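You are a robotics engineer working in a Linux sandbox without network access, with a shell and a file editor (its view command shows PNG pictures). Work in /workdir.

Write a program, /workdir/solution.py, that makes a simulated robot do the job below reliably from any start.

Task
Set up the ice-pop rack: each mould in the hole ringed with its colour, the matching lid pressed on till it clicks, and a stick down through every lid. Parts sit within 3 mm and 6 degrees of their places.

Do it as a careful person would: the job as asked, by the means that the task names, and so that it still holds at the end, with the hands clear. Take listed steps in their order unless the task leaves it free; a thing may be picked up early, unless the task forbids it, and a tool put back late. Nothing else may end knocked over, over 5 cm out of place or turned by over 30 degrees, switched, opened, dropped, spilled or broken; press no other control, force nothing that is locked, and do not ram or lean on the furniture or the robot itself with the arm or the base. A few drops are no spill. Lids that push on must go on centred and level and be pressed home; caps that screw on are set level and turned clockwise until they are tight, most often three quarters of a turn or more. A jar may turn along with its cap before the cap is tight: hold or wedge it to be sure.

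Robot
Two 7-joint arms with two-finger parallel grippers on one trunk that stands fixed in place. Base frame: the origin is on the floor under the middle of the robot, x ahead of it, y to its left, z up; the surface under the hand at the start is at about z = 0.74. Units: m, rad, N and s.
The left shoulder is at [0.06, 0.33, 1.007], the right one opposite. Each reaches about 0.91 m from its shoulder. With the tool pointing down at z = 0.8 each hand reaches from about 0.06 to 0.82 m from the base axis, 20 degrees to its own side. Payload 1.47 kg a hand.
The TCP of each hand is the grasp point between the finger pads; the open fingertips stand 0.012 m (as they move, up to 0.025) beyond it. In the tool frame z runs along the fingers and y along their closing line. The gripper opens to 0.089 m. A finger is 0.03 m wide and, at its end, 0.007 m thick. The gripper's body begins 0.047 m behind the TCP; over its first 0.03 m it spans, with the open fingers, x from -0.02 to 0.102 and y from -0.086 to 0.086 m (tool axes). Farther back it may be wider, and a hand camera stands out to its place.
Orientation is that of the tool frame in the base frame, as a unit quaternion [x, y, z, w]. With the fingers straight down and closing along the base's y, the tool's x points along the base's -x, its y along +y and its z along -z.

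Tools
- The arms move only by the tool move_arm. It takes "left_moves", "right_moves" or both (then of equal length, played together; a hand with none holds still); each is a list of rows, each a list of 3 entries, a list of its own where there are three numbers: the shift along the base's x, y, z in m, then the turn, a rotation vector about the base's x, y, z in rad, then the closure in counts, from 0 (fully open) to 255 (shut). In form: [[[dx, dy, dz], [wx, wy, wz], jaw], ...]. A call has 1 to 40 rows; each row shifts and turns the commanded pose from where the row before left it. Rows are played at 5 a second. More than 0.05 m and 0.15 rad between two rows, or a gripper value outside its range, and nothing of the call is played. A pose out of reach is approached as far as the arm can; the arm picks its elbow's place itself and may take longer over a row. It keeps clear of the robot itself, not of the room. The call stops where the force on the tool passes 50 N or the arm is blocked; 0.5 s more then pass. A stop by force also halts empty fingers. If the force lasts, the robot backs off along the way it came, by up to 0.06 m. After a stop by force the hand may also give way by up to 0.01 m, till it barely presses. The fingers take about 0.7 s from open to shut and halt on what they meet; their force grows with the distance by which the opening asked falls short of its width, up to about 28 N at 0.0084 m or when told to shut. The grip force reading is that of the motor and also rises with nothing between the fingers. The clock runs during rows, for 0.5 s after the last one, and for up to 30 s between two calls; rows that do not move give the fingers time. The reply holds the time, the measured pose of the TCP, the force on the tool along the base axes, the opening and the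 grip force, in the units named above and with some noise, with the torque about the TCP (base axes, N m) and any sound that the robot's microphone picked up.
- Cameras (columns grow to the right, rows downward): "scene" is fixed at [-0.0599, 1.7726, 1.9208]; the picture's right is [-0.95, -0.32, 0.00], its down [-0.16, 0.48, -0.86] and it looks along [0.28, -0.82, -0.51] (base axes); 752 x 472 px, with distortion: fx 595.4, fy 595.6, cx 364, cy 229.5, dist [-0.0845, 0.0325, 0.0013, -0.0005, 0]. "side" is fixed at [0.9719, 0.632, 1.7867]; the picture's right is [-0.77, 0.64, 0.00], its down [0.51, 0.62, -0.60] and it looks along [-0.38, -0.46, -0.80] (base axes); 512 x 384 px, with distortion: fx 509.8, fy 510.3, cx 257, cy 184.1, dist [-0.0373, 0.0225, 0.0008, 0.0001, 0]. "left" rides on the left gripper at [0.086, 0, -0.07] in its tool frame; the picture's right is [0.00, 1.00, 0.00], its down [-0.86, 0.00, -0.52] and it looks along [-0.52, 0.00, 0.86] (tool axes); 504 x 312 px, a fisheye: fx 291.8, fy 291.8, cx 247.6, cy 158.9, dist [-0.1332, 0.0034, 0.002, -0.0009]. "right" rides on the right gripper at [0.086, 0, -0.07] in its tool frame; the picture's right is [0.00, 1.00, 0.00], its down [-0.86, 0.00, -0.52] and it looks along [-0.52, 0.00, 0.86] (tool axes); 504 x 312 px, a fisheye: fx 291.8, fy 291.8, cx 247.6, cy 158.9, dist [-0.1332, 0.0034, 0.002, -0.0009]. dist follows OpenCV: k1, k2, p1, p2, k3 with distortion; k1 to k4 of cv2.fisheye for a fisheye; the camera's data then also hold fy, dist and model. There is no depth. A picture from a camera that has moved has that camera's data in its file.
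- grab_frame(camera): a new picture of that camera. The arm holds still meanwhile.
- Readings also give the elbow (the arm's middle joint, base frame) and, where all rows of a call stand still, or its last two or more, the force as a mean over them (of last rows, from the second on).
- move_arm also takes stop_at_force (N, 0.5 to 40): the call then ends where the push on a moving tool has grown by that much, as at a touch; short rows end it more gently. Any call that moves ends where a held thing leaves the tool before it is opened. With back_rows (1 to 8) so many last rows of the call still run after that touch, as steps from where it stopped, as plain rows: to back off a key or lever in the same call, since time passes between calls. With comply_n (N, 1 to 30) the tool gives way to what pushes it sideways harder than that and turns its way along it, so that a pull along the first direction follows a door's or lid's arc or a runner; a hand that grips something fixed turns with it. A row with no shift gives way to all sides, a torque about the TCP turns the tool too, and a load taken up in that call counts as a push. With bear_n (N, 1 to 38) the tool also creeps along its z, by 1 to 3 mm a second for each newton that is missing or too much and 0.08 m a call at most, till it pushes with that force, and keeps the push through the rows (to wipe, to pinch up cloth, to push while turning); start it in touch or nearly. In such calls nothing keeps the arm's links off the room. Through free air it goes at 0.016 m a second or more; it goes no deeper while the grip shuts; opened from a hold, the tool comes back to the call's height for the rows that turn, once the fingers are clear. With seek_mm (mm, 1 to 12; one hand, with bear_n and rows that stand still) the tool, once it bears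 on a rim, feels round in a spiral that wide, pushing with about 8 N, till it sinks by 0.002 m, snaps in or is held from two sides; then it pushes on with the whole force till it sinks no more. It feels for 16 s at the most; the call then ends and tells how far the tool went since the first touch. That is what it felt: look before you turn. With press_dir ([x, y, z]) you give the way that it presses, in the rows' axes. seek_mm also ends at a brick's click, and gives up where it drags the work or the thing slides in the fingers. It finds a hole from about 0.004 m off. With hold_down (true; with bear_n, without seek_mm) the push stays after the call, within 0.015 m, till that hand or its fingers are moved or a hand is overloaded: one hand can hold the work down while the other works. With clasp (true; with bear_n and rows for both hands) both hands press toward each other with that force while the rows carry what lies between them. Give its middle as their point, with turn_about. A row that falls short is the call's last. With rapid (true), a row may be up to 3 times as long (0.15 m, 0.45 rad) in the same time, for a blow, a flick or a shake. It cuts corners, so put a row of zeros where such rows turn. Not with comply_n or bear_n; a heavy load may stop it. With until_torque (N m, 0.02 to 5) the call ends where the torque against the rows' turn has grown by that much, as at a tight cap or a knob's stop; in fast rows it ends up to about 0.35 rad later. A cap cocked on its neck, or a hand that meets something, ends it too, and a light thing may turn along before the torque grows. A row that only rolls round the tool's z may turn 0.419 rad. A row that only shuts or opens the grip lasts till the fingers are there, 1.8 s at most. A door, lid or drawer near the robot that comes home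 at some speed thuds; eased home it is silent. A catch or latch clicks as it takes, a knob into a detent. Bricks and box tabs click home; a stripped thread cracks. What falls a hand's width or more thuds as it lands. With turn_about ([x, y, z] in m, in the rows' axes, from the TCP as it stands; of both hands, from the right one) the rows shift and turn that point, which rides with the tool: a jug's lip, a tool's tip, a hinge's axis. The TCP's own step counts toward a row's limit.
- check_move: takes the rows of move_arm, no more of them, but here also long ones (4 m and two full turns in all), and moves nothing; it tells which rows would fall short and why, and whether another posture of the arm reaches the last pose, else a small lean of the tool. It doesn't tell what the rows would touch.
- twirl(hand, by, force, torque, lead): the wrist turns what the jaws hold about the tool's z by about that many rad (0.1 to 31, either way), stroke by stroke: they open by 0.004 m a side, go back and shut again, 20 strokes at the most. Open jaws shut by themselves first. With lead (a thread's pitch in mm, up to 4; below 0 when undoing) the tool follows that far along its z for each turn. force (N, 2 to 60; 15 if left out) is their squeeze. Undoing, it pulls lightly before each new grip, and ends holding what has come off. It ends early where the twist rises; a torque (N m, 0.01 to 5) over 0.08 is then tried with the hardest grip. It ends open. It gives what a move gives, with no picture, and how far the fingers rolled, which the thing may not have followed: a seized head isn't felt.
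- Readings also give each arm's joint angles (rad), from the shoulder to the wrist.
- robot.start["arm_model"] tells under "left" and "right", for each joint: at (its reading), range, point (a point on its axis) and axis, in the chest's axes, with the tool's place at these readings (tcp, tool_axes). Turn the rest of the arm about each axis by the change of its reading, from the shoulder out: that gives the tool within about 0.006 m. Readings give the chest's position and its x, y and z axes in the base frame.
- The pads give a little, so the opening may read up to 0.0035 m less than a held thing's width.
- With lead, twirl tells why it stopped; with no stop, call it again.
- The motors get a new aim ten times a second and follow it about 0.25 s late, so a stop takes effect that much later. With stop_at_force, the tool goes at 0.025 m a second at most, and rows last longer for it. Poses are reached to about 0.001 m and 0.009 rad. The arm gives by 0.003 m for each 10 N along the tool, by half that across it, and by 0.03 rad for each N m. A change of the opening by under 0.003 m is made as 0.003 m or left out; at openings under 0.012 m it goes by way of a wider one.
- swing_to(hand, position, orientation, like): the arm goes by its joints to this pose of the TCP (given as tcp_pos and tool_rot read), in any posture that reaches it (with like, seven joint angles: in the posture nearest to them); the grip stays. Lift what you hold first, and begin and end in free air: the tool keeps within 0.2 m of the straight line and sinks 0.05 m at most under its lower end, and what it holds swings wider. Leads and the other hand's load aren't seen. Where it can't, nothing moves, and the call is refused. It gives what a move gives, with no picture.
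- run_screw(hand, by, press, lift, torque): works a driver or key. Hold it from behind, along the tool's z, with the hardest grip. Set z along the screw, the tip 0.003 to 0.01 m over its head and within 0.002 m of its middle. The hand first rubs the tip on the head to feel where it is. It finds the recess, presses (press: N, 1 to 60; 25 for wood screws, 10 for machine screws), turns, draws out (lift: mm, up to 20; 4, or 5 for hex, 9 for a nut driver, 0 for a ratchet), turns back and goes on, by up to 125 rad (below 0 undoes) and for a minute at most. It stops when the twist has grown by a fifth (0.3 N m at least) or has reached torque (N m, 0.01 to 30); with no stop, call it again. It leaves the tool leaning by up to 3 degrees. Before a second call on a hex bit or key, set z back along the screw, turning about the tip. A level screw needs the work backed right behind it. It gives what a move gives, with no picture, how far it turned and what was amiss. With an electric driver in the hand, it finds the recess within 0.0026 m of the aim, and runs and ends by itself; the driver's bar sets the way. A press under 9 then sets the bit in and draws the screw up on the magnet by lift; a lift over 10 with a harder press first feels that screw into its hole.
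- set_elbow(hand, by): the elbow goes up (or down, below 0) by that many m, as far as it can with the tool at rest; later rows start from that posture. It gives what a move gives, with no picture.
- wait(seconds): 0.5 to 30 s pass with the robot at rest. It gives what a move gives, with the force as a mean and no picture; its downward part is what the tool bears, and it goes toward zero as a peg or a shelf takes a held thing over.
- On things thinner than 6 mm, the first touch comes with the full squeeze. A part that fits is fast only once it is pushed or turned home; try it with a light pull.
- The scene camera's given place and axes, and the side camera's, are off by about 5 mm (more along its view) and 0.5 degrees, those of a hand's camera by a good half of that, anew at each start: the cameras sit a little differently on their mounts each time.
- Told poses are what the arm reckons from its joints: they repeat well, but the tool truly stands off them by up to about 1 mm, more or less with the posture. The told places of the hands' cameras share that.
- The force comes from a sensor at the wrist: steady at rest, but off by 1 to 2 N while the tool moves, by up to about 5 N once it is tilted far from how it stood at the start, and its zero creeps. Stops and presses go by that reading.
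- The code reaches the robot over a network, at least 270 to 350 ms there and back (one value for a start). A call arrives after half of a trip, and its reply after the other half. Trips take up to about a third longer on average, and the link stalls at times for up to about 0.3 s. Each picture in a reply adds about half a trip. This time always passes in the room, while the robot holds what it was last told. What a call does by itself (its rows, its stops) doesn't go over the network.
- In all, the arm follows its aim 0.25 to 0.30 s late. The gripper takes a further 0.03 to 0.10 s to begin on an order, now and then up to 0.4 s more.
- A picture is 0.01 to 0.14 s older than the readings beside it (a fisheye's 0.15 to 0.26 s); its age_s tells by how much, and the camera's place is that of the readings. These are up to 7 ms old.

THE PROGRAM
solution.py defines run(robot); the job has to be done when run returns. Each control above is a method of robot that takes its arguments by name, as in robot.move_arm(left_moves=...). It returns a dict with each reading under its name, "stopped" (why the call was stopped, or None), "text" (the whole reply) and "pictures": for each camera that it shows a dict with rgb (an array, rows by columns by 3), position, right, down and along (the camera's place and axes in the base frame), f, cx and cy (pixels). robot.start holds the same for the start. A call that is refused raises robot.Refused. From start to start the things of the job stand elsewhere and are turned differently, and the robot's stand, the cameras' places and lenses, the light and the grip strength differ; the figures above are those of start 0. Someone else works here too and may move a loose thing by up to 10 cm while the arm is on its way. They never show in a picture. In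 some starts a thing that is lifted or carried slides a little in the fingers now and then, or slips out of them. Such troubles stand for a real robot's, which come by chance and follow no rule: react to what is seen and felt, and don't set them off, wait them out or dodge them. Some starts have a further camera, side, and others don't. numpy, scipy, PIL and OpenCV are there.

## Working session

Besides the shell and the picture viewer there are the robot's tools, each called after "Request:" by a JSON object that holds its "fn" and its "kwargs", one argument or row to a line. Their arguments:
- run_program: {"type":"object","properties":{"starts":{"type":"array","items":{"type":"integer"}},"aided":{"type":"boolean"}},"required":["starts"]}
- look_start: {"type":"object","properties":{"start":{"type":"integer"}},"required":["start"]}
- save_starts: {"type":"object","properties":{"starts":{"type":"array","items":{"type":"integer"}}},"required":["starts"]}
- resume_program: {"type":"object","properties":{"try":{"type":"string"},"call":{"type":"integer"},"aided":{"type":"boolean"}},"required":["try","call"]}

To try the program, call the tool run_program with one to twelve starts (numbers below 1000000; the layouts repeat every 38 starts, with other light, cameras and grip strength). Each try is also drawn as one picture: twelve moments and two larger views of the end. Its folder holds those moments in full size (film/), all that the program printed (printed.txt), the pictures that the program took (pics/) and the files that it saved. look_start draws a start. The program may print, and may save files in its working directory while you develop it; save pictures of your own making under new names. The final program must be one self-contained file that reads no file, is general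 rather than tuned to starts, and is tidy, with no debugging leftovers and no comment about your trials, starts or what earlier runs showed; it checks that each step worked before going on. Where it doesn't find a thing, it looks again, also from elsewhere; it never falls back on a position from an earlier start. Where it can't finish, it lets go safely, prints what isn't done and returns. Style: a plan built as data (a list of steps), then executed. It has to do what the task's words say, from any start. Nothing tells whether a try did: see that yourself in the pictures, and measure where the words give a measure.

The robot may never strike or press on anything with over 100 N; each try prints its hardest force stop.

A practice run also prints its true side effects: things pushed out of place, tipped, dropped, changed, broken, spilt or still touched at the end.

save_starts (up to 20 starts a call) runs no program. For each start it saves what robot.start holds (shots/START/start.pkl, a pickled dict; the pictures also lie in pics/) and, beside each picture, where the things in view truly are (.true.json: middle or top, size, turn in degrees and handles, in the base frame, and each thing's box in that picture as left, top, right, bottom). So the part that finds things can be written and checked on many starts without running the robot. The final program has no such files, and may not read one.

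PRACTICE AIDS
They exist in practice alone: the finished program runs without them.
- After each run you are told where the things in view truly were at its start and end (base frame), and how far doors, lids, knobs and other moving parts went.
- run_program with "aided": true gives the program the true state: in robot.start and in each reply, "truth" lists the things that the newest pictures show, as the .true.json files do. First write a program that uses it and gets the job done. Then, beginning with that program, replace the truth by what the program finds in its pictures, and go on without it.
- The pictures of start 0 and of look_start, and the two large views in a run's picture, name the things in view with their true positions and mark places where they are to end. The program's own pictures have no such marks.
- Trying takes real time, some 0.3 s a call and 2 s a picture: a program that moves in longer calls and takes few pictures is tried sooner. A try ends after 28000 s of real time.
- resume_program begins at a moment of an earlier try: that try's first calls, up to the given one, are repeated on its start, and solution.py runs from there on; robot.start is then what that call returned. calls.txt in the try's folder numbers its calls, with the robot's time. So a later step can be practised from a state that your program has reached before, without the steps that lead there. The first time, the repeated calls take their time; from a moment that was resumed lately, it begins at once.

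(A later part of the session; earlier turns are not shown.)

```bash
cd /workdir; ls; wc -l src/*; cat build.sh; cat mk.sh; cat src/00_head.py src/10_geom.py src/15_arm.py
```

```text
__pycache__
build.sh
cam.py
dev.py
devtail.py
e.py
ed.py
final.py
lib.py
mk.sh
o1.txt
o2.txt
old
pics
runs
shots
solution.py
src
start0
sum.sh
surv.py
t1.py
t10.py
t11.py
t12.py
t13.py
t14.py
t15.py
t16.py
t17.py
t18.py
t18b.py
t19.py
t2.py
t20.py
t21.py
t22.py
t23.py
t24.py
t3.py
t4.py
t5.py
t6.py
t7.py
t8.py
t9.py
truth.py
up.py
v
x.py
x_close.py
x_collect.py
xlib.py
   21 src/00_head.py
  186 src/10_geom.py
  198 src/15_arm.py
  132 src/20_models.py
  121 src/30_view.py
  154 src/35_fit.py
  192 src/38_search.py
  179 src/50_scene.py
  196 src/60_plan.py
  399 src/70_job.py
 1778 total
#!/bin/bash
cd /workdir; cat src/[0-8]*.py > final.py
if [ "$1" = final ]; then cp final.py solution.py; else cat final.py devtail.py $1 > solution.py; fi
python -m pyflakes final.py 2>/dev/null; python -m py_compile solution.py; wc -l final.py
#!/bin/bash
# mk.sh tailfile FROM KIND SEED
cd /workdir; printf "FROM, KIND, SEED = '$2', '$3', $4\n" > x.py; cat $1 >> x.py; ./build.sh x.py
"""Sets up the ice-pop rack: moulds into their holes, lids pressed on, a stick through every lid.

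Everything is found with the two hand cameras, by fitting solid models of the parts to the pictures.
"""
import contextlib
import functools
import itertools

import cv2
import numpy as np
from scipy import ndimage
from scipy.optimize import linear_sum_assignment
from scipy.spatial import ConvexHull
from scipy.spatial.distance import cdist
from scipy.spatial.transform import Rotation


class Setback(Exception):
    """A step did not go as meant; the scene has to be looked at again."""


# ----------------------------------------------------------------- geometry

UP = np.array([0.0, 0.0, 1.0])


def rigid(turn=(0, 0, 0), shift=(0, 0, 0)):
    """A 4 x 4 pose from a rotation vector and a shift."""
    pose = np.eye(4)
    pose[:3, :3] = cv2.Rodrigues(np.array(turn, float))[0]
    pose[:3, 3] = shift
    return pose


def level(x, y, z, yaw=0.0):
    return rigid((0, 0, yaw), (x, y, z))


def shifted(pose, shift):
    return rigid(shift=shift) @ pose


def raised(pose, height):
    return shifted(pose, UP * height)


def twisted(pose, twist, centre):
    """The pose turned about the centre by twist[:3], then shifted by twist[3:]."""
    return rigid(twist[:3], centre + twist[3:]) @ shifted(pose, -centre)


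def inverse(pose):
    back = np.eye(4)
    back[:3, :3] = pose[:3, :3].T
    back[:3, 3] = -pose[:3, 3] @ pose[:3, :3]
    return back


def carry(pose, points):
    return np.asarray(points, float) @ pose[:3, :3].T + pose[:3, 3]


def turn_of(matrix):
    return Rotation.from_matrix(matrix[:3, :3]).as_rotvec()


def yaw_of(pose):
    return np.arctan2(pose[1, 0], pose[0, 0])


def lean_of(pose):
    return np.arccos(np.clip(pose[2, 2], -1, 1))


def wrap(angle, period=2 * np.pi):
    return (angle + period / 2) % period - period / 2


def norm(vectors):
    return np.linalg.norm(vectors, axis=-1)


def dot(a, b):
    return np.sum(a * b, axis=-1)


def unit(vectors):
    return vectors / (norm(vectors)[..., None] + 1e-12)


def box(xs, ys, zs):
    return np.array(list(itertools.product(xs, ys, zs)), float)


class Shape:
    """A solid made of turned profiles and convex blocks, with its sharp edges (built in mm)."""

    def __init__(self, contour_only=False):
        self.contour_only = contour_only
        self.bands = np.zeros((0, 4))
        self.blocks = []
        self.points = np.zeros((0, 3))
        self.tangents = np.zeros((0, 3))
        self.corners = np.zeros((0, 3))

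    def middle(self):
        return (self.corners.min(0) + self.corners.max(0)) / 2

    def radius(self):
        return norm(self.corners - self.middle).max()

    def lathe(self, profile):
        profile = np.array(profile, float) / 1000
        self.bands = np.vstack([self.bands, np.hstack([profile[:-1], profile[1:]])])
        angles = np.linspace(0, 2 * np.pi, 16, endpoint=False)
        for r, z in profile:
            ring = np.c_[r * np.cos(angles), r * np.sin(angles), np.full(16, z)]
            self.corners = np.vstack([self.corners, ring])
        return self

    def block(self, corners):
        corners = np.array(corners, float) / 1000
        self.blocks.append(np.unique(ConvexHull(corners).equations.round(7), axis=0))
        self.corners = np.vstack([self.corners, corners])
        return self

    def circle(self, r, z, centre=(0, 0), count=48):
        angles = np.linspace(0, 2 * np.pi, count, endpoint=False)
        cos, sin = np.cos(angles), np.sin(angles)
        points = np.c_[centre[0] + r * cos, centre[1] + r * sin, np.full(count, z)]
        return self._edges(points, np.c_[-sin, cos, 0 * cos])

    def line(self, a, b, count):
        a, b = np.array(a, float), np.array(b, float)
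        parts = (np.arange(count) + 1.0) / (count + 1)
        return self._edges(a + parts[:, None] * (b - a), np.tile(unit(b - a), (count, 1)))

    def rectangle(self, xs, ys, z, counts):
        for y in ys:
            self.line((xs[0], y, z), (xs[1], y, z), counts[0])
        for x in xs:
            self.line((x, ys[0], z), (x, ys[1], z), counts[1])
        return self

    def _edges(self, points, tangents):
        self.points = np.vstack([self.points, points / 1000])
        self.tangents = np.vstack([self.tangents, tangents])
        return self

    def outline(self, eye):
        """The sharp edges, and the lines where the turned walls curve out of the eye's sight."""
        points, tangents = [self.points], [self.tangents]
        far, bearing = np.hypot(eye[0], eye[1]), np.arctan2(eye[1], eye[0])
        for r0, z0, r1, z1 in self.bands[self.bands[:, 3] - self.bands[:, 1] > 0.008]:
            cos = (r0 + (r1 - r0) / (z1 - z0) * (eye[2] - z0)) / (far + 1e-9)
            if abs(cos) < 0.95:
                parts = np.linspace(0.1, 0.9, int((z1 - z0) / 0.004) + 2)[:, None]
                for angle in bearing + np.arccos(cos) * np.array([-1, 1]):
                    a = np.array([r0 * np.cos(angle), r0 * np.sin(angle), z0])
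                    b = np.array([r1 * np.cos(angle), r1 * np.sin(angle), z1])
                    points.append(a + parts * (b - a))
                    tangents.append(np.tile(unit(b - a), (len(parts), 1)))
        return np.vstack(points), np.vstack(tangents)

    def hit(self, eye, rays):
        """How far along each ray the solid is first met, in ray lengths (inf for a miss)."""
        first = np.full(len(rays), np.inf)
        to_middle = self.middle - eye
        near = (rays @ to_middle) ** 2 > (to_middle @ to_middle - self.radius ** 2) * dot(rays, rays)
        if not near.any():
            return first
        rays, found = rays[near], first[near]
        with np.errstate(all="ignore"):
            for r0, z0, r1, z1 in self.bands:
                if z0 == z1:
                    t = (z0 - eye[2]) / rays[:, 2]
                    r = norm(eye[:2] + t[:, None] * rays[:, :2])
                    found = np.where((t > 0) & ((r - r0) * (r - r1) <= 0), np.minimum(found, t), found)
                    continue
                slope = (r1 - r0) / (z1 - z0)
                r_eye, r_ray = r0 + slope * (eye[2] - z0), slope * rays[:, 2]
                a = rays[:, 0] ** 2 + rays[:, 1] ** 2 - r_ray ** 2
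                b = rays[:, :2] @ eye[:2] - r_eye * r_ray
                root = np.sqrt(b * b - a * (eye[:2] @ eye[:2] - r_eye ** 2))
                for t in ((-b - root) / a, (-b + root) / a):
                    z = eye[2] + t * rays[:, 2]
                    found = np.where((t > 0) & ((z - z0) * (z - z1) <= 0), np.minimum(found, t), found)
            for planes in self.blocks:
                speed = rays @ planes[:, :3].T + 1e-15
                t = -(planes[:, :3] @ eye + planes[:, 3]) / speed
                enter = np.where(speed < 0, t, -np.inf).max(1)
                leave = np.where(speed > 0, t, np.inf).min(1)
                found = np.where((enter > 0) & (enter < leave), np.minimum(found, enter), found)
        first[near] = found
        return first


def first_hit(solids, eye, rays):
    """The nearest of several (shape, pose) pairs along each ray from the eye."""
    first = np.full(len(rays), np.inf)
    for shape, pose in solids:
        first = np.minimum(first, shape.hit((eye - pose[:3, 3]) @ pose[:3, :3], rays @ pose[:3, :3]))
    return first


# ----------------------------------------------------------------- arms

UPPER_ARM, FOREARM, FOREARM_BEND = 0.2977, 0.3512, np.radians(12.75)
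WRIST_OFFSET, TOOL_LENGTH = 0.076, 0.2465
MAX_STRETCH = 0.640
ROLL_RANGE = np.radians([35, 325])
OPENINGS = [0.0, 0.004, 0.026, 0.051, 0.061, 0.068, 0.0888]
JAW_COUNTS = [255, 245, 180, 110, 80, 60, 0]
TIP_LENGTHS = [0.025, 0.025, 0.025, 0.0227, 0.0211, 0.0196, 0.0125]
OPEN, SHUT = OPENINGS[-1], OPENINGS[0]


def tip_length(opening):
    """How far the fingertips stand beyond the TCP."""
    return np.interp(opening, OPENINGS, TIP_LENGTHS)


def tool_pose(point, yaw, tilt=0.0):
    """The tool pointing down; a positive tilt swings the fingers away from the camera's side."""
    return level(*point, yaw) @ rigid((0, np.pi - tilt, 0))


def lean_and_yaw(pose):
    """Splits a tool's orientation into a yaw about the vertical and the lean that follows it."""
    axis = np.cross(-UP, pose[:3, 2])
    lean = unit(axis) * np.arctan2(norm(axis), -pose[2, 2])
    return lean, yaw_of(rigid(-lean) @ pose) + np.pi


class Arm:
    def __init__(self, robot, side):
        start = robot.start
        self.robot, self.side, self.other = robot, side, None
        self.sign = 1 if side == "left" else -1
        self.shoulder = np.add(start["chest position"], start["arm_model"][side]["point"][0])
        self.jaw, self.parked, self.heard, self.misses = OPEN, False, "", []
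        self.load, self.hold, self.grasp = None, None, 0.0
        self.read(start)
        self.mount = inverse(self.pose) @ camera_pose(start["pictures"][side])
        self.gains = colour_gains(start["pictures"][side])

    def read(self, reply):
        side = self.side
        self.pose = rigid(Rotation.from_quat(reply[side + "_tool_rot"]).as_rotvec(), reply[side + "_tcp_pos"])
        self.opening = reply[side + "_gripper_width"]
        self.fingers = finger_shape(round(self.opening * 1000))
        self.roll = np.pi + self.sign * reply[side + "_joint angles"][6]
        self.elbow = np.array(reply[side + "_elbow"])
        self.heard += str(reply.get("heard", ""))
        if self.load:
            self.load.pose = self.pose @ self.hold

    def posture(self, poses):
        """With the elbow up: the stretch from shoulder to wrist, the last joint's roll, the elbow's place,
        and whether the wrist bends the usual way."""
        along = poses[..., :3, 2]
        flange = forearm = poses[..., :3, 3] - TOOL_LENGTH * along - self.shoulder
        for _ in range(3):
            out = unit(forearm - dot(forearm, along)[..., None] * along)
            wrist = flange - WRIST_OFFSET * out
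            stretch, way = norm(wrist), unit(wrist)
            up = unit(UP - way[..., 2:] * way)
            cos = (FOREARM ** 2 + stretch ** 2 - UPPER_ARM ** 2) / (2 * FOREARM * stretch)
            drop = np.arccos(np.clip(cos, -1, 1))[..., None]
            forearm = way * np.cos(drop + FOREARM_BEND) - up * np.sin(drop + FOREARM_BEND)
        roll = np.arctan2(dot(out, -poses[..., :3, 1]), dot(out, -poses[..., :3, 0])) % (2 * np.pi)
        elbow = self.shoulder + wrist - FOREARM * (way * np.cos(drop) - up * np.sin(drop))
        bend = along - dot(along, forearm)[..., None] * forearm
        return stretch, roll, elbow, (norm(bend) > 0.25) & (bend[..., 2] < 0.1 * norm(bend))

    def reaches(self, poses):
        stretch, roll, _, usual = self.posture(poses)
        return usual & (stretch < MAX_STRETCH) & (stretch > 0.27) & (roll > ROLL_RANGE[0]) & (roll < ROLL_RANGE[1])

    def bearing(self, point):
        return np.arctan2(point[1] - self.shoulder[1], point[0] - self.shoulder[0])

    def drawn_in(self, pose):
        """The pose, moved level toward the shoulder as far as it takes to be within reach."""
        for _ in range(4):
            excess = self.posture(pose)[0] - MAX_STRETCH
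            if excess > 0:
                pose = shifted(pose, excess * unit((self.shoulder - pose[:3, 3]) * (1, 1, 0)))
        return pose

    def path(self, waypoints, stride=0.04):
        """Poses a row apart through the waypoints, turning the way that the last joint allows."""
        def coordinates(pose, roll):
            lean, yaw = lean_and_yaw(pose)
            return np.r_[pose[:3, 3], lean, roll + wrap(yaw - self.bearing(pose[:3, 3]) - roll)]

        poses, here = [], coordinates(self.pose, self.roll)
        for waypoint in waypoints:
            there = coordinates(waypoint, self.posture(waypoint)[1])
            swing = self.bearing(there) - self.bearing(here) + there[6] - here[6]
            turn = np.hypot(swing, norm(there[3:6] - here[3:6]))
            count = int(max(norm(there[:3] - here[:3]) / stride, turn / 0.12)) + 1
            for part in np.arange(1, count + 1) / count:
                c = here + part * (there - here)
                pose = tool_pose(c[:3], c[6] + self.bearing(c))
                pose[:3, :3] = rigid(c[3:6])[:3, :3] @ pose[:3, :3]
                poses.append(self.drawn_in(pose))
            here = there
        return poses

    def call(self, tool, **arguments):
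        """Uses one of the robot's tools and reads the reply; tells why the call was stopped, if it was."""
        try:
            reply = getattr(self.robot, tool)(**arguments)
        except self.robot.Refused as refusal:
            raise Setback(f"{tool} was refused: {refusal}") from refusal
        self.read(reply)
        if self.load and self.opening < self.grasp / 2:
            lost, self.load = self.load, None
            lost.pose = None
            raise Setback(f"the {lost} slipped out of the fingers")
        return reply["stopped"] or ""

    def steps(self, poses):
        """The shift and the turn that lead to each of the poses from the one before."""
        return [(b[:3, 3] - a[:3, 3], turn_of(b @ inverse(a))) for a, b in zip([self.pose] + poses, poses)]

    def can_go(self, pose):
        """Whether the arm gets to the pose without meeting its limits or the other arm."""
        rows = [[shift.tolist(), turn.tolist(), 0] for shift, turn in self.steps(self.path([pose])[::-3][::-1])]
        with contextlib.suppress(self.robot.Refused):
            return "fall short" not in self.robot.check_move(**{self.side + "_moves": rows})["text"]
        return False

    def play(self, poses, hold=1, **options):
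        """Sends the poses as rows, and some rows that stand still."""
        counts = int(round(np.interp(self.jaw, OPENINGS, JAW_COUNTS)))
        rows = []
        for shift, turn in self.steps(poses):
            count = int(max(norm(shift) / 0.049, norm(turn) / 0.147)) + 1
            rows += [[(shift / count).tolist(), (turn / count).tolist(), counts]] * count
        rows += [[[0, 0, 0], [0, 0, 0], counts]] * hold
        for first in range(0, len(rows), 40):
            stopped = self.call("move_arm", **{self.side + "_moves": rows[first:first + 40]}, **options)
            if stopped:
                return stopped
        return ""

    def is_at(self, pose, tolerance):
        return norm((pose - self.pose)[:3, 3]) < tolerance and norm(turn_of(pose @ inverse(self.pose))) < 15 * tolerance

    def go(self, *waypoints, stride=0.04):
        """Goes through the waypoints, and makes sure that it has come to the last."""
        end = self.drawn_in(waypoints[-1])
        for _ in range(3):
            if self.is_at(end, 0.002):
                return
            stopped = self.play(self.path(waypoints, stride), hold=2)
            if stopped and "left the tool" not in stopped:
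                raise Setback(stopped)
            if not stopped:
                waypoints = waypoints[-1:]
        if not self.is_at(end, 0.006):
            raise Setback(f"the {self.side} arm does not get there")

    def raise_elbow(self):
        sag = self.posture(self.pose)[2][2] - self.elbow[2]
        if sag > 0.02:
            with contextlib.suppress(self.robot.Refused):
                self.read(self.robot.set_elbow(hand=self.side, by=float(sag + 0.01)))

    def settle(self, target):
        """Goes to a pose nearby and takes out what error is left, in damped steps since the joints overshoot."""
        self.go(target, stride=0.015)
        for _ in range(2):
            if not self.is_at(target, 0.0006):
                self.play([shifted(target, 0.35 * (self.pose - target)[:3, 3])], hold=2)

    def feel(self, target, force=4.0, stride=0.005):
        """Moves slowly toward the target and stops at a touch; gives the distance that is left."""
        stopped = self.play(self.path([target], stride), stop_at_force=force)
        if stopped and "force" not in stopped:
            raise Setback(stopped)
        return norm((target - self.pose)[:3, 3])

    def descend(self, target, by_touch):
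        if by_touch and self.feel(target, 6.0) > 0.01:
            raise Setback(f"the {self.side} hand met something on its way down")
        self.go(target, stride=0.03)

    def set_jaw(self, opening):
        self.jaw = opening
        self.play([], hold=3)

    def seek(self):
        """Bears down lightly and feels round in a spiral till the held part sinks."""
        self.play([], hold=8, bear_n=10, press_dir=[0, 0, -1], seek_mm=4)

    @property
    def clicked(self):
        return "snap" in self.heard or "click" in self.heard
```

```bash
cd /workdir; cat src/20_models.py src/30_view.py
```

```text
# ----------------------------------------------------------------- the things of the job

TABLE = 0.74
RACK_HEIGHT = 0.06
HOLES = {"green": (0.08, 0.04), "yellow": (0.0, 0.04), "red": (-0.08, 0.04),
         "orange": (0.08, -0.04), "white": (0.0, -0.04), "purple": (-0.08, -0.04)}
SLOTS = (-0.034, 0.0, 0.034)


def rack_shape():
    shape = Shape().block(box((-123, 123), (-92, 80), (52, 60))).block(box((-123, 123), (-60, 55), (0, 56)))
    for x, y in np.array(list(HOLES.values())) * 1000:
        shape.circle(31, 60, (x, y), 24).circle(22.3, 60, (x, y), 16)
        shape.rectangle((x - 22.1, x + 22.1), (y - 46.2, y - 33.6), 60, (3, 1))
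    return shape


def mould_shape():
    shape = Shape().lathe([(0, 0), (16.8, 0), (22.1, 50), (26, 50), (26, 53), (23.3, 53), (23.3, 74),
                           (21.7, 74), (21.7, 53), (15.8, 3), (0, 3)])
    for r, z in (16.8, 0), (26, 50), (26, 53), (23.3, 74), (21.7, 74), (15.8, 3):
        shape.circle(r, z, count=36)
    return shape


def lid_shape():
    shape = Shape().lathe([(24, 0), (26.5, 0), (26.5, 11), (26, 12), (17.7, 12), (17.7, 10), (24, 10), (24, 0)])
    shape.block(np.vstack([box((-19, 19), (-5.6, 5.6), (10, 12)), box((-9.6, 9.6), (-5.6, 5.6), (19,))]))
    shape.circle(26.5, 0).circle(26, 12).circle(17.7, 12, count=36)
    shape.rectangle((-9.6, 9.6), (-5.6, 5.6), 19, (5, 2)).rectangle((-7.6, 7.6), (-3.6, 3.6), 19, (3, 1))
    for y in -5.6, 5.6:
        shape.line((-17, y, 10), (17, y, 10), 8)
        for sign in -1, 1:
            shape.line((sign * 19, y, 12), (sign * 9.6, y, 19), 2)
    return shape


def stick_shape():
    arc = [(5 * np.cos(angle), 5 * np.sin(angle)) for angle in np.linspace(0, np.pi, 7)]
    rim = [(x, 109 + z) for x, z in arc] + [(-x, 5 - z) for x, z in arc]
    shape = Shape(contour_only=True).block([(x, y, z) for x, z in rim for y in (-1, 1)])
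    for (x0, z0), (x1, z1) in zip(rim, rim[1:] + rim[:1]):
        count = 1 if abs(z1 - z0) < 10 else 16
        for y in -1, 1:
            shape.line((x0, y, z0), (x1, y, z1), count)
        shape.line((x0, -1, z0), (x0, 1, z0), 1)
    return shape


def stand_shape():
    shape = Shape().block(box((-68.7, 68.7), (-20.1, 20.1), (0, 9.3))).block(box((-51, 51), (-11, 11), (9.3, 44.4)))
    shape.rectangle((-68.7, 68.7), (-20.1, 20.1), 0, (12, 5)).rectangle((-68.7, 68.7), (-20.1, 20.1), 9.3, (12, 5))
    shape.rectangle((-51, 51), (-11, 11), 44.4, (10, 4))
    for x, y in itertools.product((-51, 51), (-11, 11)):
        shape.line((x, y, 9.3), (x, y, 44.4), 4)
    return shape


@functools.cache
def finger_shape(opening_mm):
    """Both fingers with their links, a little larger than they are."""
    shape, half, tip = Shape(), opening_mm / 2, tip_length(opening_mm / 1000) * 1000
    for sign in -1, 1:
        for width, thickness, front, back in (16, 8.5, 1, -45), (16, 15, -7, -45), (20, 45, -36, -80):
            shape.block(box((-width, width), (sign * (half - 0.5), sign * (half + thickness)), (tip + front, tip + back)))
    return shape


SHAPES = {"rack": rack_shape(), "mould": mould_shape(), "lid": lid_shape(), "stick": stick_shape(),
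          "stand": stand_shape()}

# How a part can lie on the table: the lean of its axis and its spin about that axis, in degrees.
RESTS = {"mould": [(0, 0), (79.6, 0), (180, 0)], "lid": [(0, 0), (90, 0), (180, 0)], "stick": [(90, 90), (90, 0)]}


def rest_pose(kind, lean, spin):
    """The part with its lowest point on the table and its middle over the origin, leaning about y."""
    shape = SHAPES[kind]
    pose = rigid((0, np.radians(lean), 0)) @ level(*-shape.middle, np.radians(spin))
    return shifted(pose, UP * (TABLE - carry(pose, shape.corners)[:, 2].min()))


def upended(shape, pose):
    return pose @ rigid((0, np.pi, 0), 2 * shape.middle * UP)


class Thing:
    def __init__(self, kind, colour, pose=None):
        self.kind, self.colour, self.pose = kind, colour, pose
        self.shape, self.tries = SHAPES[kind], 0

    def __str__(self):
        return f"{self.colour} {self.kind}"

    @property
    def middle(self):
        return carry(self.pose, self.shape.middle)

    @property
    def heights(self):
        """Its lowest and its highest point."""
        heights = carry(self.pose, self.shape.corners)[:, 2]
        return heights.min(), heights.max()

    def apart(self, pose):
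        """How far its corners are at most from where they would be at the pose."""
        return norm(carry(self.pose, self.shape.corners) - carry(pose, self.shape.corners)).max()

    def pierces(self, holder):
        """Whether the thing would lie partly inside the wood of a stand or the body of the rack."""
        points = carry(inverse(holder.pose) @ self.pose, self.shape.points)
        inside = np.any([(points @ planes[:, :3].T + planes[:, 3] < -0.002).all(1) for planes in holder.shape.blocks], 0)
        for hole in HOLES.values() if holder.kind == "rack" else ():
            inside &= norm(points[:, :2] - hole) > 0.028
        return inside.mean() > 0.1

    def distance(self, points):
        """From the points to an upright cylinder or box that holds the thing and all that is under it."""
        corners = carry(self.pose, self.shape.corners)
        if self.kind in ("mould", "lid") and abs(self.pose[2, 2]) > 0.95:
            radius = norm(corners[:, :2] - self.middle[:2]).max()
            sideways = norm(points[..., :2] - self.middle[:2]) - radius
        else:
            heading = self.pose[:2, 0] if abs(self.pose[2, 2]) > 0.95 else self.pose[:2, 2]
            axes = level(0, 0, 0, np.arctan2(heading[1], heading[0]))[:2, :2]
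            flat, span = points[..., :2] @ axes, corners[:, :2] @ axes
            beyond = np.maximum(span.min(0) - flat, flat - span.max(0))
            sideways = norm(np.maximum(beyond, 0)) + np.minimum(beyond.max(-1), 0)
        above = points[..., 2] - corners[:, 2].max()
        return np.hypot(np.maximum(sideways, 0), np.maximum(above, 0)) + np.minimum(np.maximum(sideways, above), 0)


# ----------------------------------------------------------------- pictures

# Hue from and to (degrees), least and greatest saturation, least brightness.
COLOURS = {"red": (-25, 8, 0.22, 1, 0.04), "orange": (8, 27, 0.35, 1, 0.06), "yellow": (37, 66, 0.42, 1, 0.06),
           "green": (90, 165, 0.22, 1, 0.03), "purple": (258, 325, 0.2, 1, 0.03), "white": (0, 360, 0, 0.17, 0.18),
           "wood": (27, 46, 0.17, 0.66, 0.15), "table": (200, 230, 0.2, 1, 0.08)}
TABLE_TINT = np.array([0.76, 1.0, 1.33])
FIELD_OF_VIEW = 1.03


def camera_pose(picture):
    axes = np.array([picture["right"], picture["down"], picture["along"]]).T
    return rigid(Rotation.from_matrix(axes).as_rotvec(), picture["position"])


def colour_gains(picture):
    """The gains that take a camera's colour cast out, judged by the blue of the table."""
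    rgb = cv2.GaussianBlur(picture["rgb"].astype(np.float32), (0, 0), 1.0)
    hue, saturation, value = cv2.cvtColor(rgb / 255, cv2.COLOR_RGB2HSV).transpose(2, 0, 1)
    blue = rgb[(hue > 190) & (hue < 240) & (saturation > 0.12) & (value > 0.2)]
    if len(blue) < 3000:
        return np.ones(3, np.float32)
    return np.clip(TABLE_TINT / np.median(blue / blue[:, 1:2], axis=0), 0.8, 1.25).astype(np.float32)


class View:
    """One picture of a hand's fisheye camera, with the poses of both hands."""

    def __init__(self, picture, arm):
        self.arm, self.tool = arm, arm.pose
        self.fingers, self.other_hand = arm.fingers, (arm.other.fingers, arm.other.pose)
        self.focal = np.array([picture["f"], picture["fy"]])
        self.centre = np.array([picture["cx"], picture["cy"]])
        self.angles = np.linspace(0, np.pi / 2, 600)
        self.radii = self.angles * np.polyval(np.r_[picture["dist"][::-1], 1], self.angles ** 2)
        self.radii = np.maximum.accumulate(self.radii)
        self.image = cv2.GaussianBlur(picture["rgb"].astype(np.float32), (0, 0), 0.6)
        self.size = np.array(self.image.shape[1::-1])
        self.hsv = cv2.cvtColor(cv2.GaussianBlur(self.image, (0, 0), 0.7) * arm.gains / 255, cv2.COLOR_RGB2HSV)
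        self.masks = {}

    @property
    def camera(self):
        return self.tool @ self.arm.mount

    @property
    def eye(self):
        return self.camera[:3, 3]

    def project(self, points):
        local = carry(inverse(self.camera), points)
        radius = np.interp(np.arctan2(norm(local[..., :2]), local[..., 2]), self.angles, self.radii)
        return self.centre + self.focal * unit(local[..., :2]) * radius[..., None]

    def rays(self, pixels):
        flat = (pixels - self.centre) / self.focal
        angle = np.interp(norm(flat), self.radii, self.angles)[..., None]
        return np.concatenate([unit(flat) * np.sin(angle), np.cos(angle)], -1) @ self.camera[:3, :3].T

    def on_plane(self, pixels, height):
        rays = self.rays(pixels)
        return self.eye + rays * (height - self.eye[2]) / np.minimum(rays[..., 2:], -1e-3)

    def inside(self, pixels, border=0):
        rim = np.interp(FIELD_OF_VIEW, self.angles, self.radii) - border / self.focal[0]
        return (((pixels >= border) & (pixels <= self.size - 1 - border)).all(-1)
                & (norm((pixels - self.centre) / self.focal) < rim))

    def depth(self, things, rays):
        """How far along each ray the first of the things, or a finger, is met."""
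        solids = [(thing.shape, thing.pose) for thing in things] + [(self.fingers, self.tool), self.other_hand]
        return first_hit(solids, self.eye, rays)

    def sees(self, points, things):
        """Which of the points lie in the picture with nothing in front of them."""
        rays = points - self.eye
        return self.inside(self.project(points), 3) & (self.depth(things, rays) > 1 - 0.0015 / norm(rays))

    def silhouette(self, shape, pose):
        return cv2.convexHull(self.project(carry(pose, shape.corners)).astype(np.float32))[:, 0]

    def depth_map(self, things):
        """For each pixel, how far away the things or the fingers are; zero beyond the lens's rim."""
        pixels = np.dstack(np.meshgrid(np.arange(1, self.size[0], 3), np.arange(1, self.size[1], 3))).astype(float)
        depth = self.depth(things, self.rays(pixels.reshape(-1, 2))).reshape(pixels.shape[:2])
        return cv2.resize(np.where(self.inside(pixels), depth, 0), tuple(self.size), interpolation=cv2.INTER_NEAREST)

    def usable(self):
        """The pixels that show the room."""
        return np.isinf(self.depth_map([]))

    @property
    def pixels(self):
        return np.dstack(np.meshgrid(*map(np.arange, self.size))).astype(float)

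    def streaks(self):
        """Thin lines that are lighter and warmer than their surroundings, as a stick is even where blur hides its hue."""
        red, blue = self.image[..., 0], self.image[..., 2]
        disc = cv2.getStructuringElement(cv2.MORPH_ELLIPSE, (7, 7))
        lighter, warmer = (cv2.morphologyEx(channel, cv2.MORPH_TOPHAT, disc) for channel in (red, red - blue))
        return (lighter > 0.25 * red) & (warmer > 0.15 * red) & (self.hsv[..., 1] < 0.35) & (self.hsv[..., 2] > 0.15)

    def mask(self, colour):
        if colour not in self.masks:
            low, high, pale, deep, dark = COLOURS[colour]
            hue, saturation, value = self.hsv.transpose(2, 0, 1)
            mask = ((hue - low) % 360 <= high - low) & (saturation >= pale) & (saturation <= deep) & (value > dark)
            self.masks[colour] = (mask | self.streaks() if colour == "wood" else mask) & self.usable
        return self.masks[colour]

    def sample(self, lines):
        """The colours along lines of pixels."""
        return cv2.remap(self.image, lines.astype(np.float32), None, cv2.INTER_CUBIC, borderMode=cv2.BORDER_REPLICATE)

    def lookup(self, picture, pixels):
        """The picture's values at the pixels, and zero outside it."""
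        column, row = np.moveaxis(np.clip(np.round(pixels), 0, self.size - 1).astype(int), -1, 0)
        return picture[row, column] * self.inside(pixels)
```

```bash
cd /workdir; cat src/35_fit.py src/38_search.py
```

```text
# ----------------------------------------------------------------- fitting models to edges

# How far a pose may be off: a column for each way that it can turn (rows 0 to 2) or shift (rows 3 to 5).
RESTING = np.diag([0.001, 0.001, 0.1, 0.003, 0.003, 0.0003])
LOOSE = np.diag([0.1, 0.1, 0.1, 0.003, 0.003, 0.003])
SLIGHT = np.diag([0.002, 0.002, 0.008, 0.0015, 0.0015, 0.0007])
MOUNT_SPREAD = np.diag([0.006, 0.006, 0.006, 0.003, 0.003, 0.005])
POSTURE_SPREAD = 0.0005
FAINT_EDGE = 3.5


class Edges:
    """A thing's visible edge points in one view, with the picture's contrast along a short line across each."""

    STEP = 0.25

    def __init__(self, view, thing, others, reach):
        pose, shape = thing.pose, thing.shape
        points, tangents = shape.outline(carry(inverse(pose), view.eye))
        points, tangents = carry(pose, points), tangents @ pose[:3, :3].T
        pixels = view.project(points)
        normals = unit(view.project(points + 1e-4 * tangents) - pixels)[:, ::-1] * (-1, 1)
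        seen = view.sees(points, [thing] + [other for other in others if other is not thing])
        if shape.contour_only:
            sides = [first_hit([(shape, pose)], view.eye, view.rays(pixels + side * normals)) for side in (-0.1, 0.1)]
            seen &= np.isinf(sides[0] + sides[1])
        self.view, self.thing, self.reach, self.count = view, thing, reach, int(seen.sum())
        self.points, self.pixels, self.normals = points[seen], pixels[seen], normals[seen]
        moved = view.project(self.points[:, None] + 1e-4 * np.eye(3)) - self.pixels[:, None]
        self.slopes = dot(moved, self.normals[:, None]) / 1e-4
        steps = np.arange(-reach - 1, reach + 1.01, self.STEP)
        self.offsets, self.contrast = steps[2:-2], np.zeros((self.count, len(steps) - 4))
        if self.count:
            colours = view.sample(self.pixels[:, None] + steps[:, None] * self.normals[:, None])
            self.contrast = norm(colours[:, 4:] - colours[:, :-4])

    def motion(self, centre):
        """How many pixels each point moves across its edge for a twist about the centre."""
        return np.hstack([np.cross(self.points - centre, self.slopes), self.slopes])

    def matches(self):
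        """For each point, the offset of the likeliest edge in the picture, and whether there is one."""
        before, here, after = self.contrast[:, :-2], self.contrast[:, 1:-1], self.contrast[:, 2:]
        peak = (here >= before) & (here > after) & (here > FAINT_EDGE)
        merit = peak * np.sqrt(here) / (1 + (self.offsets[1:-1] / self.reach) ** 2)
        best = np.arange(self.count), merit.argmax(1)
        between = (before - after)[best] / np.minimum((before - 2 * here + after)[best], -1e-6) / 2
        return self.offsets[1:-1][best[1]] + self.STEP * between, peak[best]

    def merit(self, twists):
        """How much contrast the points would lie on after each of the twists."""
        moved = self.motion(self.thing.middle) @ twists.T
        index = np.clip(np.round((moved - self.offsets[0]) / self.STEP).astype(int), 0, len(self.offsets) - 1)
        contrast = np.take_along_axis(self.contrast, index, axis=1)
        return np.sum(contrast / (contrast + 15), axis=0)


def facing(views, thing):
    """The views whose field takes in some of the thing."""
    return [view for view in views if view.inside(view.project(carry(thing.pose, thing.shape.corners))).any()]


def snap(views, thing, others, spread, reach=10):
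    """Jumps to the best of many poses drawn from the spread; gives the mean contrast that its edges lie on."""
    sets = [Edges(view, thing, others, reach) for view in facing(views, thing)]
    draws = np.random.default_rng(0).standard_normal((3, 500, 6)) @ spread.T
    best, merit = np.zeros(6), 0.0
    for draw, scale in zip(draws, (1.0, 0.5, 0.2)):
        twists = np.vstack([best, best + scale * draw])
        merits = sum((edges.merit(twists) for edges in sets), np.zeros(len(twists)))
        best, merit = twists[merits.argmax()], merits.max()
    thing.pose = twisted(thing.pose, best, thing.middle)
    return merit / (sum(edges.count for edges in sets) + 10)


def adjust(views, spreads, others, reaches=(3, 2, 1.5, 1.5), arms=()):
    """Moves things (the keys of spreads) till their edges lie on those in the views; likewise the arms' cameras."""
    columns = {key: slice(6 * i, 6 * i + 6) for i, key in enumerate([*spreads, *arms, *(views if arms else [])])}
    total = np.zeros(6 * len(columns))
    for reach in reaches:
        rows, offsets = [np.zeros((0, len(total)))], [np.zeros(0)]
        for thing, spread in spreads.items():
            for view in facing(views, thing):
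                edges = Edges(view, thing, others, reach)
                offset, found = edges.matches()
                row = np.zeros((edges.count, len(total)))
                row[:, columns[thing]] = edges.motion(thing.middle) @ spread
                if arms:
                    axes = np.kron(np.eye(2), view.camera[:3, :3])
                    row[:, columns[view.arm]] = -edges.motion(view.eye) @ axes @ MOUNT_SPREAD
                    row[:, columns[view]][:, 3:] = -edges.slopes * POSTURE_SPREAD
                rows.append(row[found])
                offsets.append(offset[found])
        rows, offsets, step = np.vstack(rows), np.concatenate(offsets), np.zeros(len(total))
        for softness in reach, reach / 2, reach / 4, reach / 4:
            weighted = rows.T / (1 + ((offsets - rows @ step) / softness) ** 2)
            step = np.linalg.solve(weighted @ rows + np.eye(len(total)), weighted @ offsets - total)
        total += step
        for thing, spread in spreads.items():
            thing.pose = twisted(thing.pose, spread @ step[columns[thing]], thing.middle)
        for arm in arms:
            arm.mount = arm.mount @ rigid(*np.split(MOUNT_SPREAD @ step[columns[arm]], 2))
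        for view in views if arms else []:
            view.tool = shifted(view.tool, POSTURE_SPREAD * step[columns[view]][3:])


def edge_support(views, thing, others, unseen=0.0):
    """The share of the thing's visible edge points that the pictures bear out; tends to unseen if few are visible."""
    hits, count = 20 * unseen, 10 + 10 * unseen
    for view in facing(views, thing):
        edges = Edges(view, thing, others, 2)
        offset, found = edges.matches()
        hits += np.sum(found & (abs(offset) < 1))
        count += edges.count
    return hits / count


def colour_support(views, thing, others):
    """The share of the thing's visible surface that has its colour, less the share of its surroundings that has."""
    tally = np.zeros((2, 2))
    others = [other for other in others if other is not thing]
    for view in facing(views, thing):
        outline = view.silhouette(thing.shape, thing.pose)
        low, high = np.maximum(outline.min(0) - 6, 0), np.minimum(outline.max(0) + 6, view.size - 1)
        step = max(1.0, np.sqrt(cv2.contourArea(outline) / 300))
        pixels = np.dstack(np.meshgrid(*map(np.arange, low, high, (step, step)))).reshape(-1, 2)
        pixels = pixels[view.lookup(view.usable, pixels)]
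        rays = view.rays(pixels)
        own, cover = first_hit([(thing.shape, thing.pose)], view.eye, rays), view.depth(others, rays)
        gap = -np.array([cv2.pointPolygonTest(outline, tuple(pixel), True) for pixel in pixels])
        coloured = view.lookup(view.mask(thing.colour), pixels)
        for row, chosen in zip(tally, (own < cover, (gap > 2) & (gap < 6) & np.isinf(cover))):
            row += coloured[chosen].sum(), chosen.sum()
    shares = tally[:, 0] / (tally[:, 1] + 15)
    return shares[0] - 0.7 * shares[1]


def support(views, thing, others):
    """How well the views bear out the thing at its pose (0 to 1)."""
    return edge_support(views, thing, others) * max(colour_support(views, thing, others), 0)


def shows_stick(view, place):
    """Whether a stick stands out of a lid there: a band that is even in itself and differs from both its sides."""
    across = unit(np.cross(place[:3, 3] - view.eye, UP))
    line, shares = carry(place, np.outer(np.linspace(0.085, 0.107, 12), UP)), []
    for offset in np.linspace(-0.003, 0.003, 7):
        left, band, right = (view.sample(view.project(line + (offset + side) * across)[None])[0]
                             for side in (-0.0065, 0, 0.0065))
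        tone = np.median(band, axis=0)
        shares.append(np.mean(np.minimum(norm(left - tone), norm(right - tone)) > 2 * norm(band - tone) + 10))
    return max(shares) > 0.65


# ----------------------------------------------------------------- searching pictures

WORK_AREA = np.array([[0.18, -0.85], [1.02, 0.75]])
PATCH = 0.005
LEVELS = TABLE + np.arange(0.002, 0.12, 0.01)


def table_grid(cell, height=TABLE):
    axes = np.meshgrid(*map(np.arange, *WORK_AREA, (cell, cell)), indexing="ij")
    return np.dstack([*axes, np.full(axes[0].shape, height)])


def within_reach(points):
    return np.hypot(points[..., 0] - 0.06, abs(points[..., 1]) - 0.33) < 0.93


def patch_filter(inner, outer, length=0.0, yaw=0.0):
    """Gives the mean over the cells between two distances from a point, or from a line of that length."""
    along, across = np.moveaxis(PATCH * np.mgrid[-12:13, -12:13].T @ level(0, 0, 0, yaw)[:2, :2], -1, 0)
    distance = np.hypot(np.maximum(abs(along) - length / 2, 0), across)
    cells = np.clip((np.minimum(distance - inner, outer - distance) + PATCH / 2) / PATCH, 0, 1)
    return (cells / cells.sum()).astype(np.float32)


# For each kind: a patch that a thing fills, less a band round it that it mostly leaves free.
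FILTERS = {kind: [patch_filter(0, inner) - patch_filter(outer, outer + 0.008)]
           for kind, inner, outer in (("mould", 0.018, 0.036), ("lid", 0.024, 0.032), ("stand", 0.012, 0.028))}
FILTERS["stick"] = [patch_filter(0, 0.002, length, yaw) - patch_filter(0.01, 0.014, length, yaw)
                    for length in (0.08,) for yaw in np.radians(np.arange(0, 180, 10))]
FILTERS["stick"] += [0.6 * (patch_filter(0, 0.003) - patch_filter(0.01, 0.018))]


class Clues:
    """Where the views show a colour that none of the known things accounts for."""

    def __init__(self, views, colour, known):
        self.layers = []
        for view in views:
            mask = view.mask(colour)
            explained = np.isfinite(view.depth_map([thing for thing in known if thing.colour == colour]))
            for rack in known if colour in HOLES else ():
                if rack.kind == "rack":
                    on_top = carry(inverse(rack.pose), view.on_plane(view.pixels, TABLE + RACK_HEIGHT))
                    explained |= abs(norm(on_top[..., :2] - HOLES[colour]) - 0.0265) < 0.0045
            explained = ndimage.binary_dilation(explained, iterations=2) & mask
            limit = np.where(explained | ~view.usable, 0, np.minimum(view.depth_map(known) + 0.004, 0.75))
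            self.layers.append((view, limit, cv2.GaussianBlur(mask.astype(np.float32), (0, 0), 1.0)))

    def share(self, points):
        """For each set of points (the last axis but one), how often the views that see them show the colour."""
        coloured = seen = 0.0
        for view, limit, shade in self.layers:
            pixels = view.project(points)
            visible = norm(points - view.eye) < view.lookup(limit, pixels)
            coloured = coloured + np.mean(visible * view.lookup(shade, pixels), axis=-1)
            seen = seen + np.mean(visible, axis=-1)
        return coloured / (seen + 0.3)

    def top_view(self, height):
        return self.share(table_grid(PATCH, height)[:, :, None]).astype(np.float32)

    def patches(self, kind, heights, near):
        """The points at these heights round which the colour stands out most, rather near a given point than far."""
        points = np.array([table_grid(PATCH, height) for height in heights])
        merit = within_reach(points) * [np.max([cv2.filter2D(top, -1, kernel) for kernel in FILTERS[kind]], axis=0)
                                        for top in map(self.top_view, heights)]
        if near is not None:
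            merit = merit * np.interp(norm(points - near), [0.08, 0.4], [1.0, 0.4])
        for _ in range(8):
            if merit.max() > 0.05:
                point = points[np.unravel_index(merit.argmax(), merit.shape)]
                merit[norm(points - point) < 0.025] = 0
                yield point

    def climb(self, shape, poses, spread, random):
        """Breeds the poses toward one whose body lies in the colour in all views; gives its share and that pose."""
        body = shape.middle + 0.92 * (shape.points[::len(shape.points) // 40] - shape.middle)
        for scale in 3.0, 2.0, 1.2, 0.7, 0.0:
            points = np.einsum("nij,pj->npi", poses[:, :3, :3], body) + poses[:, None, :3, 3]
            shares = self.share(points) - 50 * np.maximum(TABLE - 0.001 - points[..., 2].min(1), 0)
            best, parents = shares.max(), poses[np.argsort(-shares)[:8]]
            twists = scale * random.standard_normal((200, 6)) @ spread.T
            poses = np.vstack([parents, jittered(np.repeat(parents, 25, axis=0), twists, shape.middle)])
        return best, poses[0]


def jittered(poses, twists, middle):
    """The poses, each turned about the point of its own frame and shifted."""
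    moved = poses.copy()
    moved[:, :3, :3] = Rotation.from_rotvec(twists[:, :3]).as_matrix() @ poses[:, :3, :3]
    moved[:, :3, 3] += twists[:, 3:] + (poses - moved)[:, :3, :3] @ middle
    return moved


def scattered(shape, rest, point, random):
    """Many poses near the point, at any yaw in the given way of resting, or turned any way if none is given."""
    count = 1200 if rest is None else 300
    twists = np.zeros((count, 6))
    if rest is None:
        twists[:, :3] = Rotation.from_quat(random.standard_normal((count, 4))).as_rotvec()
    else:
        twists[:, 2] = random.uniform(-np.pi, np.pi, count)
    poses = jittered(np.tile(np.eye(4) if rest is None else rest, (count, 1, 1)), twists, shape.middle)
    anchors = shape.middle + 0.25 * random.standard_normal((count, 3)) * np.ptp(shape.corners, axis=0)
    shifts = point - poses[:, :3, 3] - np.einsum("nij,nj->ni", poses[:, :3, :3], anchors)
    poses[:, :3, 3] += shifts * (1, 1, rest is None)
    return poses


def rack_guess(views):
    """The pose at which the coloured rings best agree with the views."""
    kernel = patch_filter(0.022, 0.031) - patch_filter(0.034, 0.044)
    votes = {colour: cv2.filter2D(Clues(views, colour, []).top_view(TABLE + RACK_HEIGHT), -1, kernel)
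             for colour in HOLES if colour != "white"}
    guesses = []
    for yaw in np.radians(np.arange(0, 360, 2)):
        total = sum(np.roll(np.sqrt(np.maximum(vote, 0)),
                            -np.round(carry(level(0, 0, 0, yaw), (*HOLES[colour], 0))[:2] / PATCH).astype(int), (0, 1))
                    for colour, vote in votes.items())
        place = WORK_AREA[0] + PATCH * np.array(np.unravel_index(total.argmax(), total.shape))
        guesses.append((total.max(), level(*place, TABLE, yaw)))
    return max(guesses, key=lambda guess: guess[0])[1]


def spun(pose, count):
    """The pose at evenly spaced turns about its own z."""
    return [pose @ level(0, 0, 0, spin) for spin in np.arange(count) * 2 * np.pi / count]


def refine(views, thing, others, spread=RESTING, any_spin=False, reach=10):
    """Fits the thing from its present pose; gives how well the views then bear it out (0 to 1)."""
    if thing.kind == "mould":
        axis = np.r_[thing.pose[:3, 2], 0, 0, 0]
        spread = spread - np.outer(axis, axis @ spread)
    tries = []
    for thing.pose in spun(thing.pose, 16)[:8] if any_spin and thing.kind == "lid" else [thing.pose]:
        tries.append((snap(views, thing, others, spread, reach), thing.pose))
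    thing.pose = max(tries, key=lambda entry: entry[0])[1]
    adjust(views, {thing: spread}, others)
    return support(views, thing, others)


def rests_of(kind):
    """The poses in which a part can lie on the table or on top of the rack."""
    return [raised(rest_pose(kind, *rest), floor) for rest in RESTS[kind] for floor in (0, RACK_HEIGHT)]


def rated(views, thing, others, spread):
    """Fits the thing from its present pose; gives a score that favours resting over lying anyhow, and the pose."""
    score = refine(views, thing, others, spread, any_spin=True) * (0.92 if spread is LOOSE else 1)
    pierces = any(thing.pierces(other) for other in others if other.kind in ("rack", "stand"))
    return score * (within_reach(thing.middle) and not pierces and thing.heights[0] > TABLE - 0.004), thing.pose


def search(views, thing, others, anyhow=False, near=None):
    """The likeliest pose of the thing, upright on the table or lying anyhow, with its score."""
    clues, shape, random = Clues(views, thing.colour, others), thing.shape, np.random.default_rng(0)
    rests, heights = (rests_of(thing.kind) + [None], LEVELS) if anyhow else ([level(0, 0, TABLE)], [TABLE + shape.middle[2]])
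    guesses = []
    for point in clues.patches(thing.kind, heights, near):
        for rest in rests:
            if rest is None or abs(carry(rest, shape.corners)[:, 2] - point[2]).min() < 0.025:
                spread = LOOSE if rest is None else RESTING
                share, pose = clues.climb(shape, scattered(shape, rest, point, random), spread, random)
                poses = [pose, upended(shape, pose)] if rest is None and thing.kind != "stick" else [pose]
                guesses += [(share, pose, spread) for pose in poses]
    fits = [(0.0, None)]
    for _, thing.pose, spread in sorted(guesses, key=lambda guess: -guess[0]):
        if len(fits) <= 20 and colour_support(views, thing, others) > 0.3:
            fits.append(rated(views, thing, others, spread))
    return max(fits, key=lambda fit: fit[0])


def polish(views, thing, others):
    """Hops from the thing's pose to better fits nearby, and lets it rest if that fits as well."""
    shape, random = thing.shape, np.random.default_rng(0)
    best = rated(views, thing, others, LOOSE)
    for hop in range(40):
        pose = upended(shape, best[1]) if hop % 8 == 7 else best[1]
        twist = 2 * random.standard_normal(6) @ LOOSE
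        twist[3:] += 0.2 * random.standard_normal() * shape.middle[2] * 2 * pose[:3, 2]
        thing.pose = twisted(pose, twist, carry(pose, shape.middle))
        best = max(best, rated(views, thing, others, LOOSE), key=lambda fit: fit[0])
    middle, axis = carry(best[1], shape.middle), best[1][:3, 2]
    for rest in rests_of(thing.kind):
        for sign in 1, -1:
            thing.pose = level(*middle[:2], 0, np.arctan2(sign * axis[1], sign * axis[0])) @ rest
            if abs(thing.middle[2] - middle[2]) < 0.008 and abs(thing.pose[:3, 2] @ axis) > 0.98:
                best = max(best, rated(views, thing, others, RESTING), key=lambda fit: fit[0])
    return best
```

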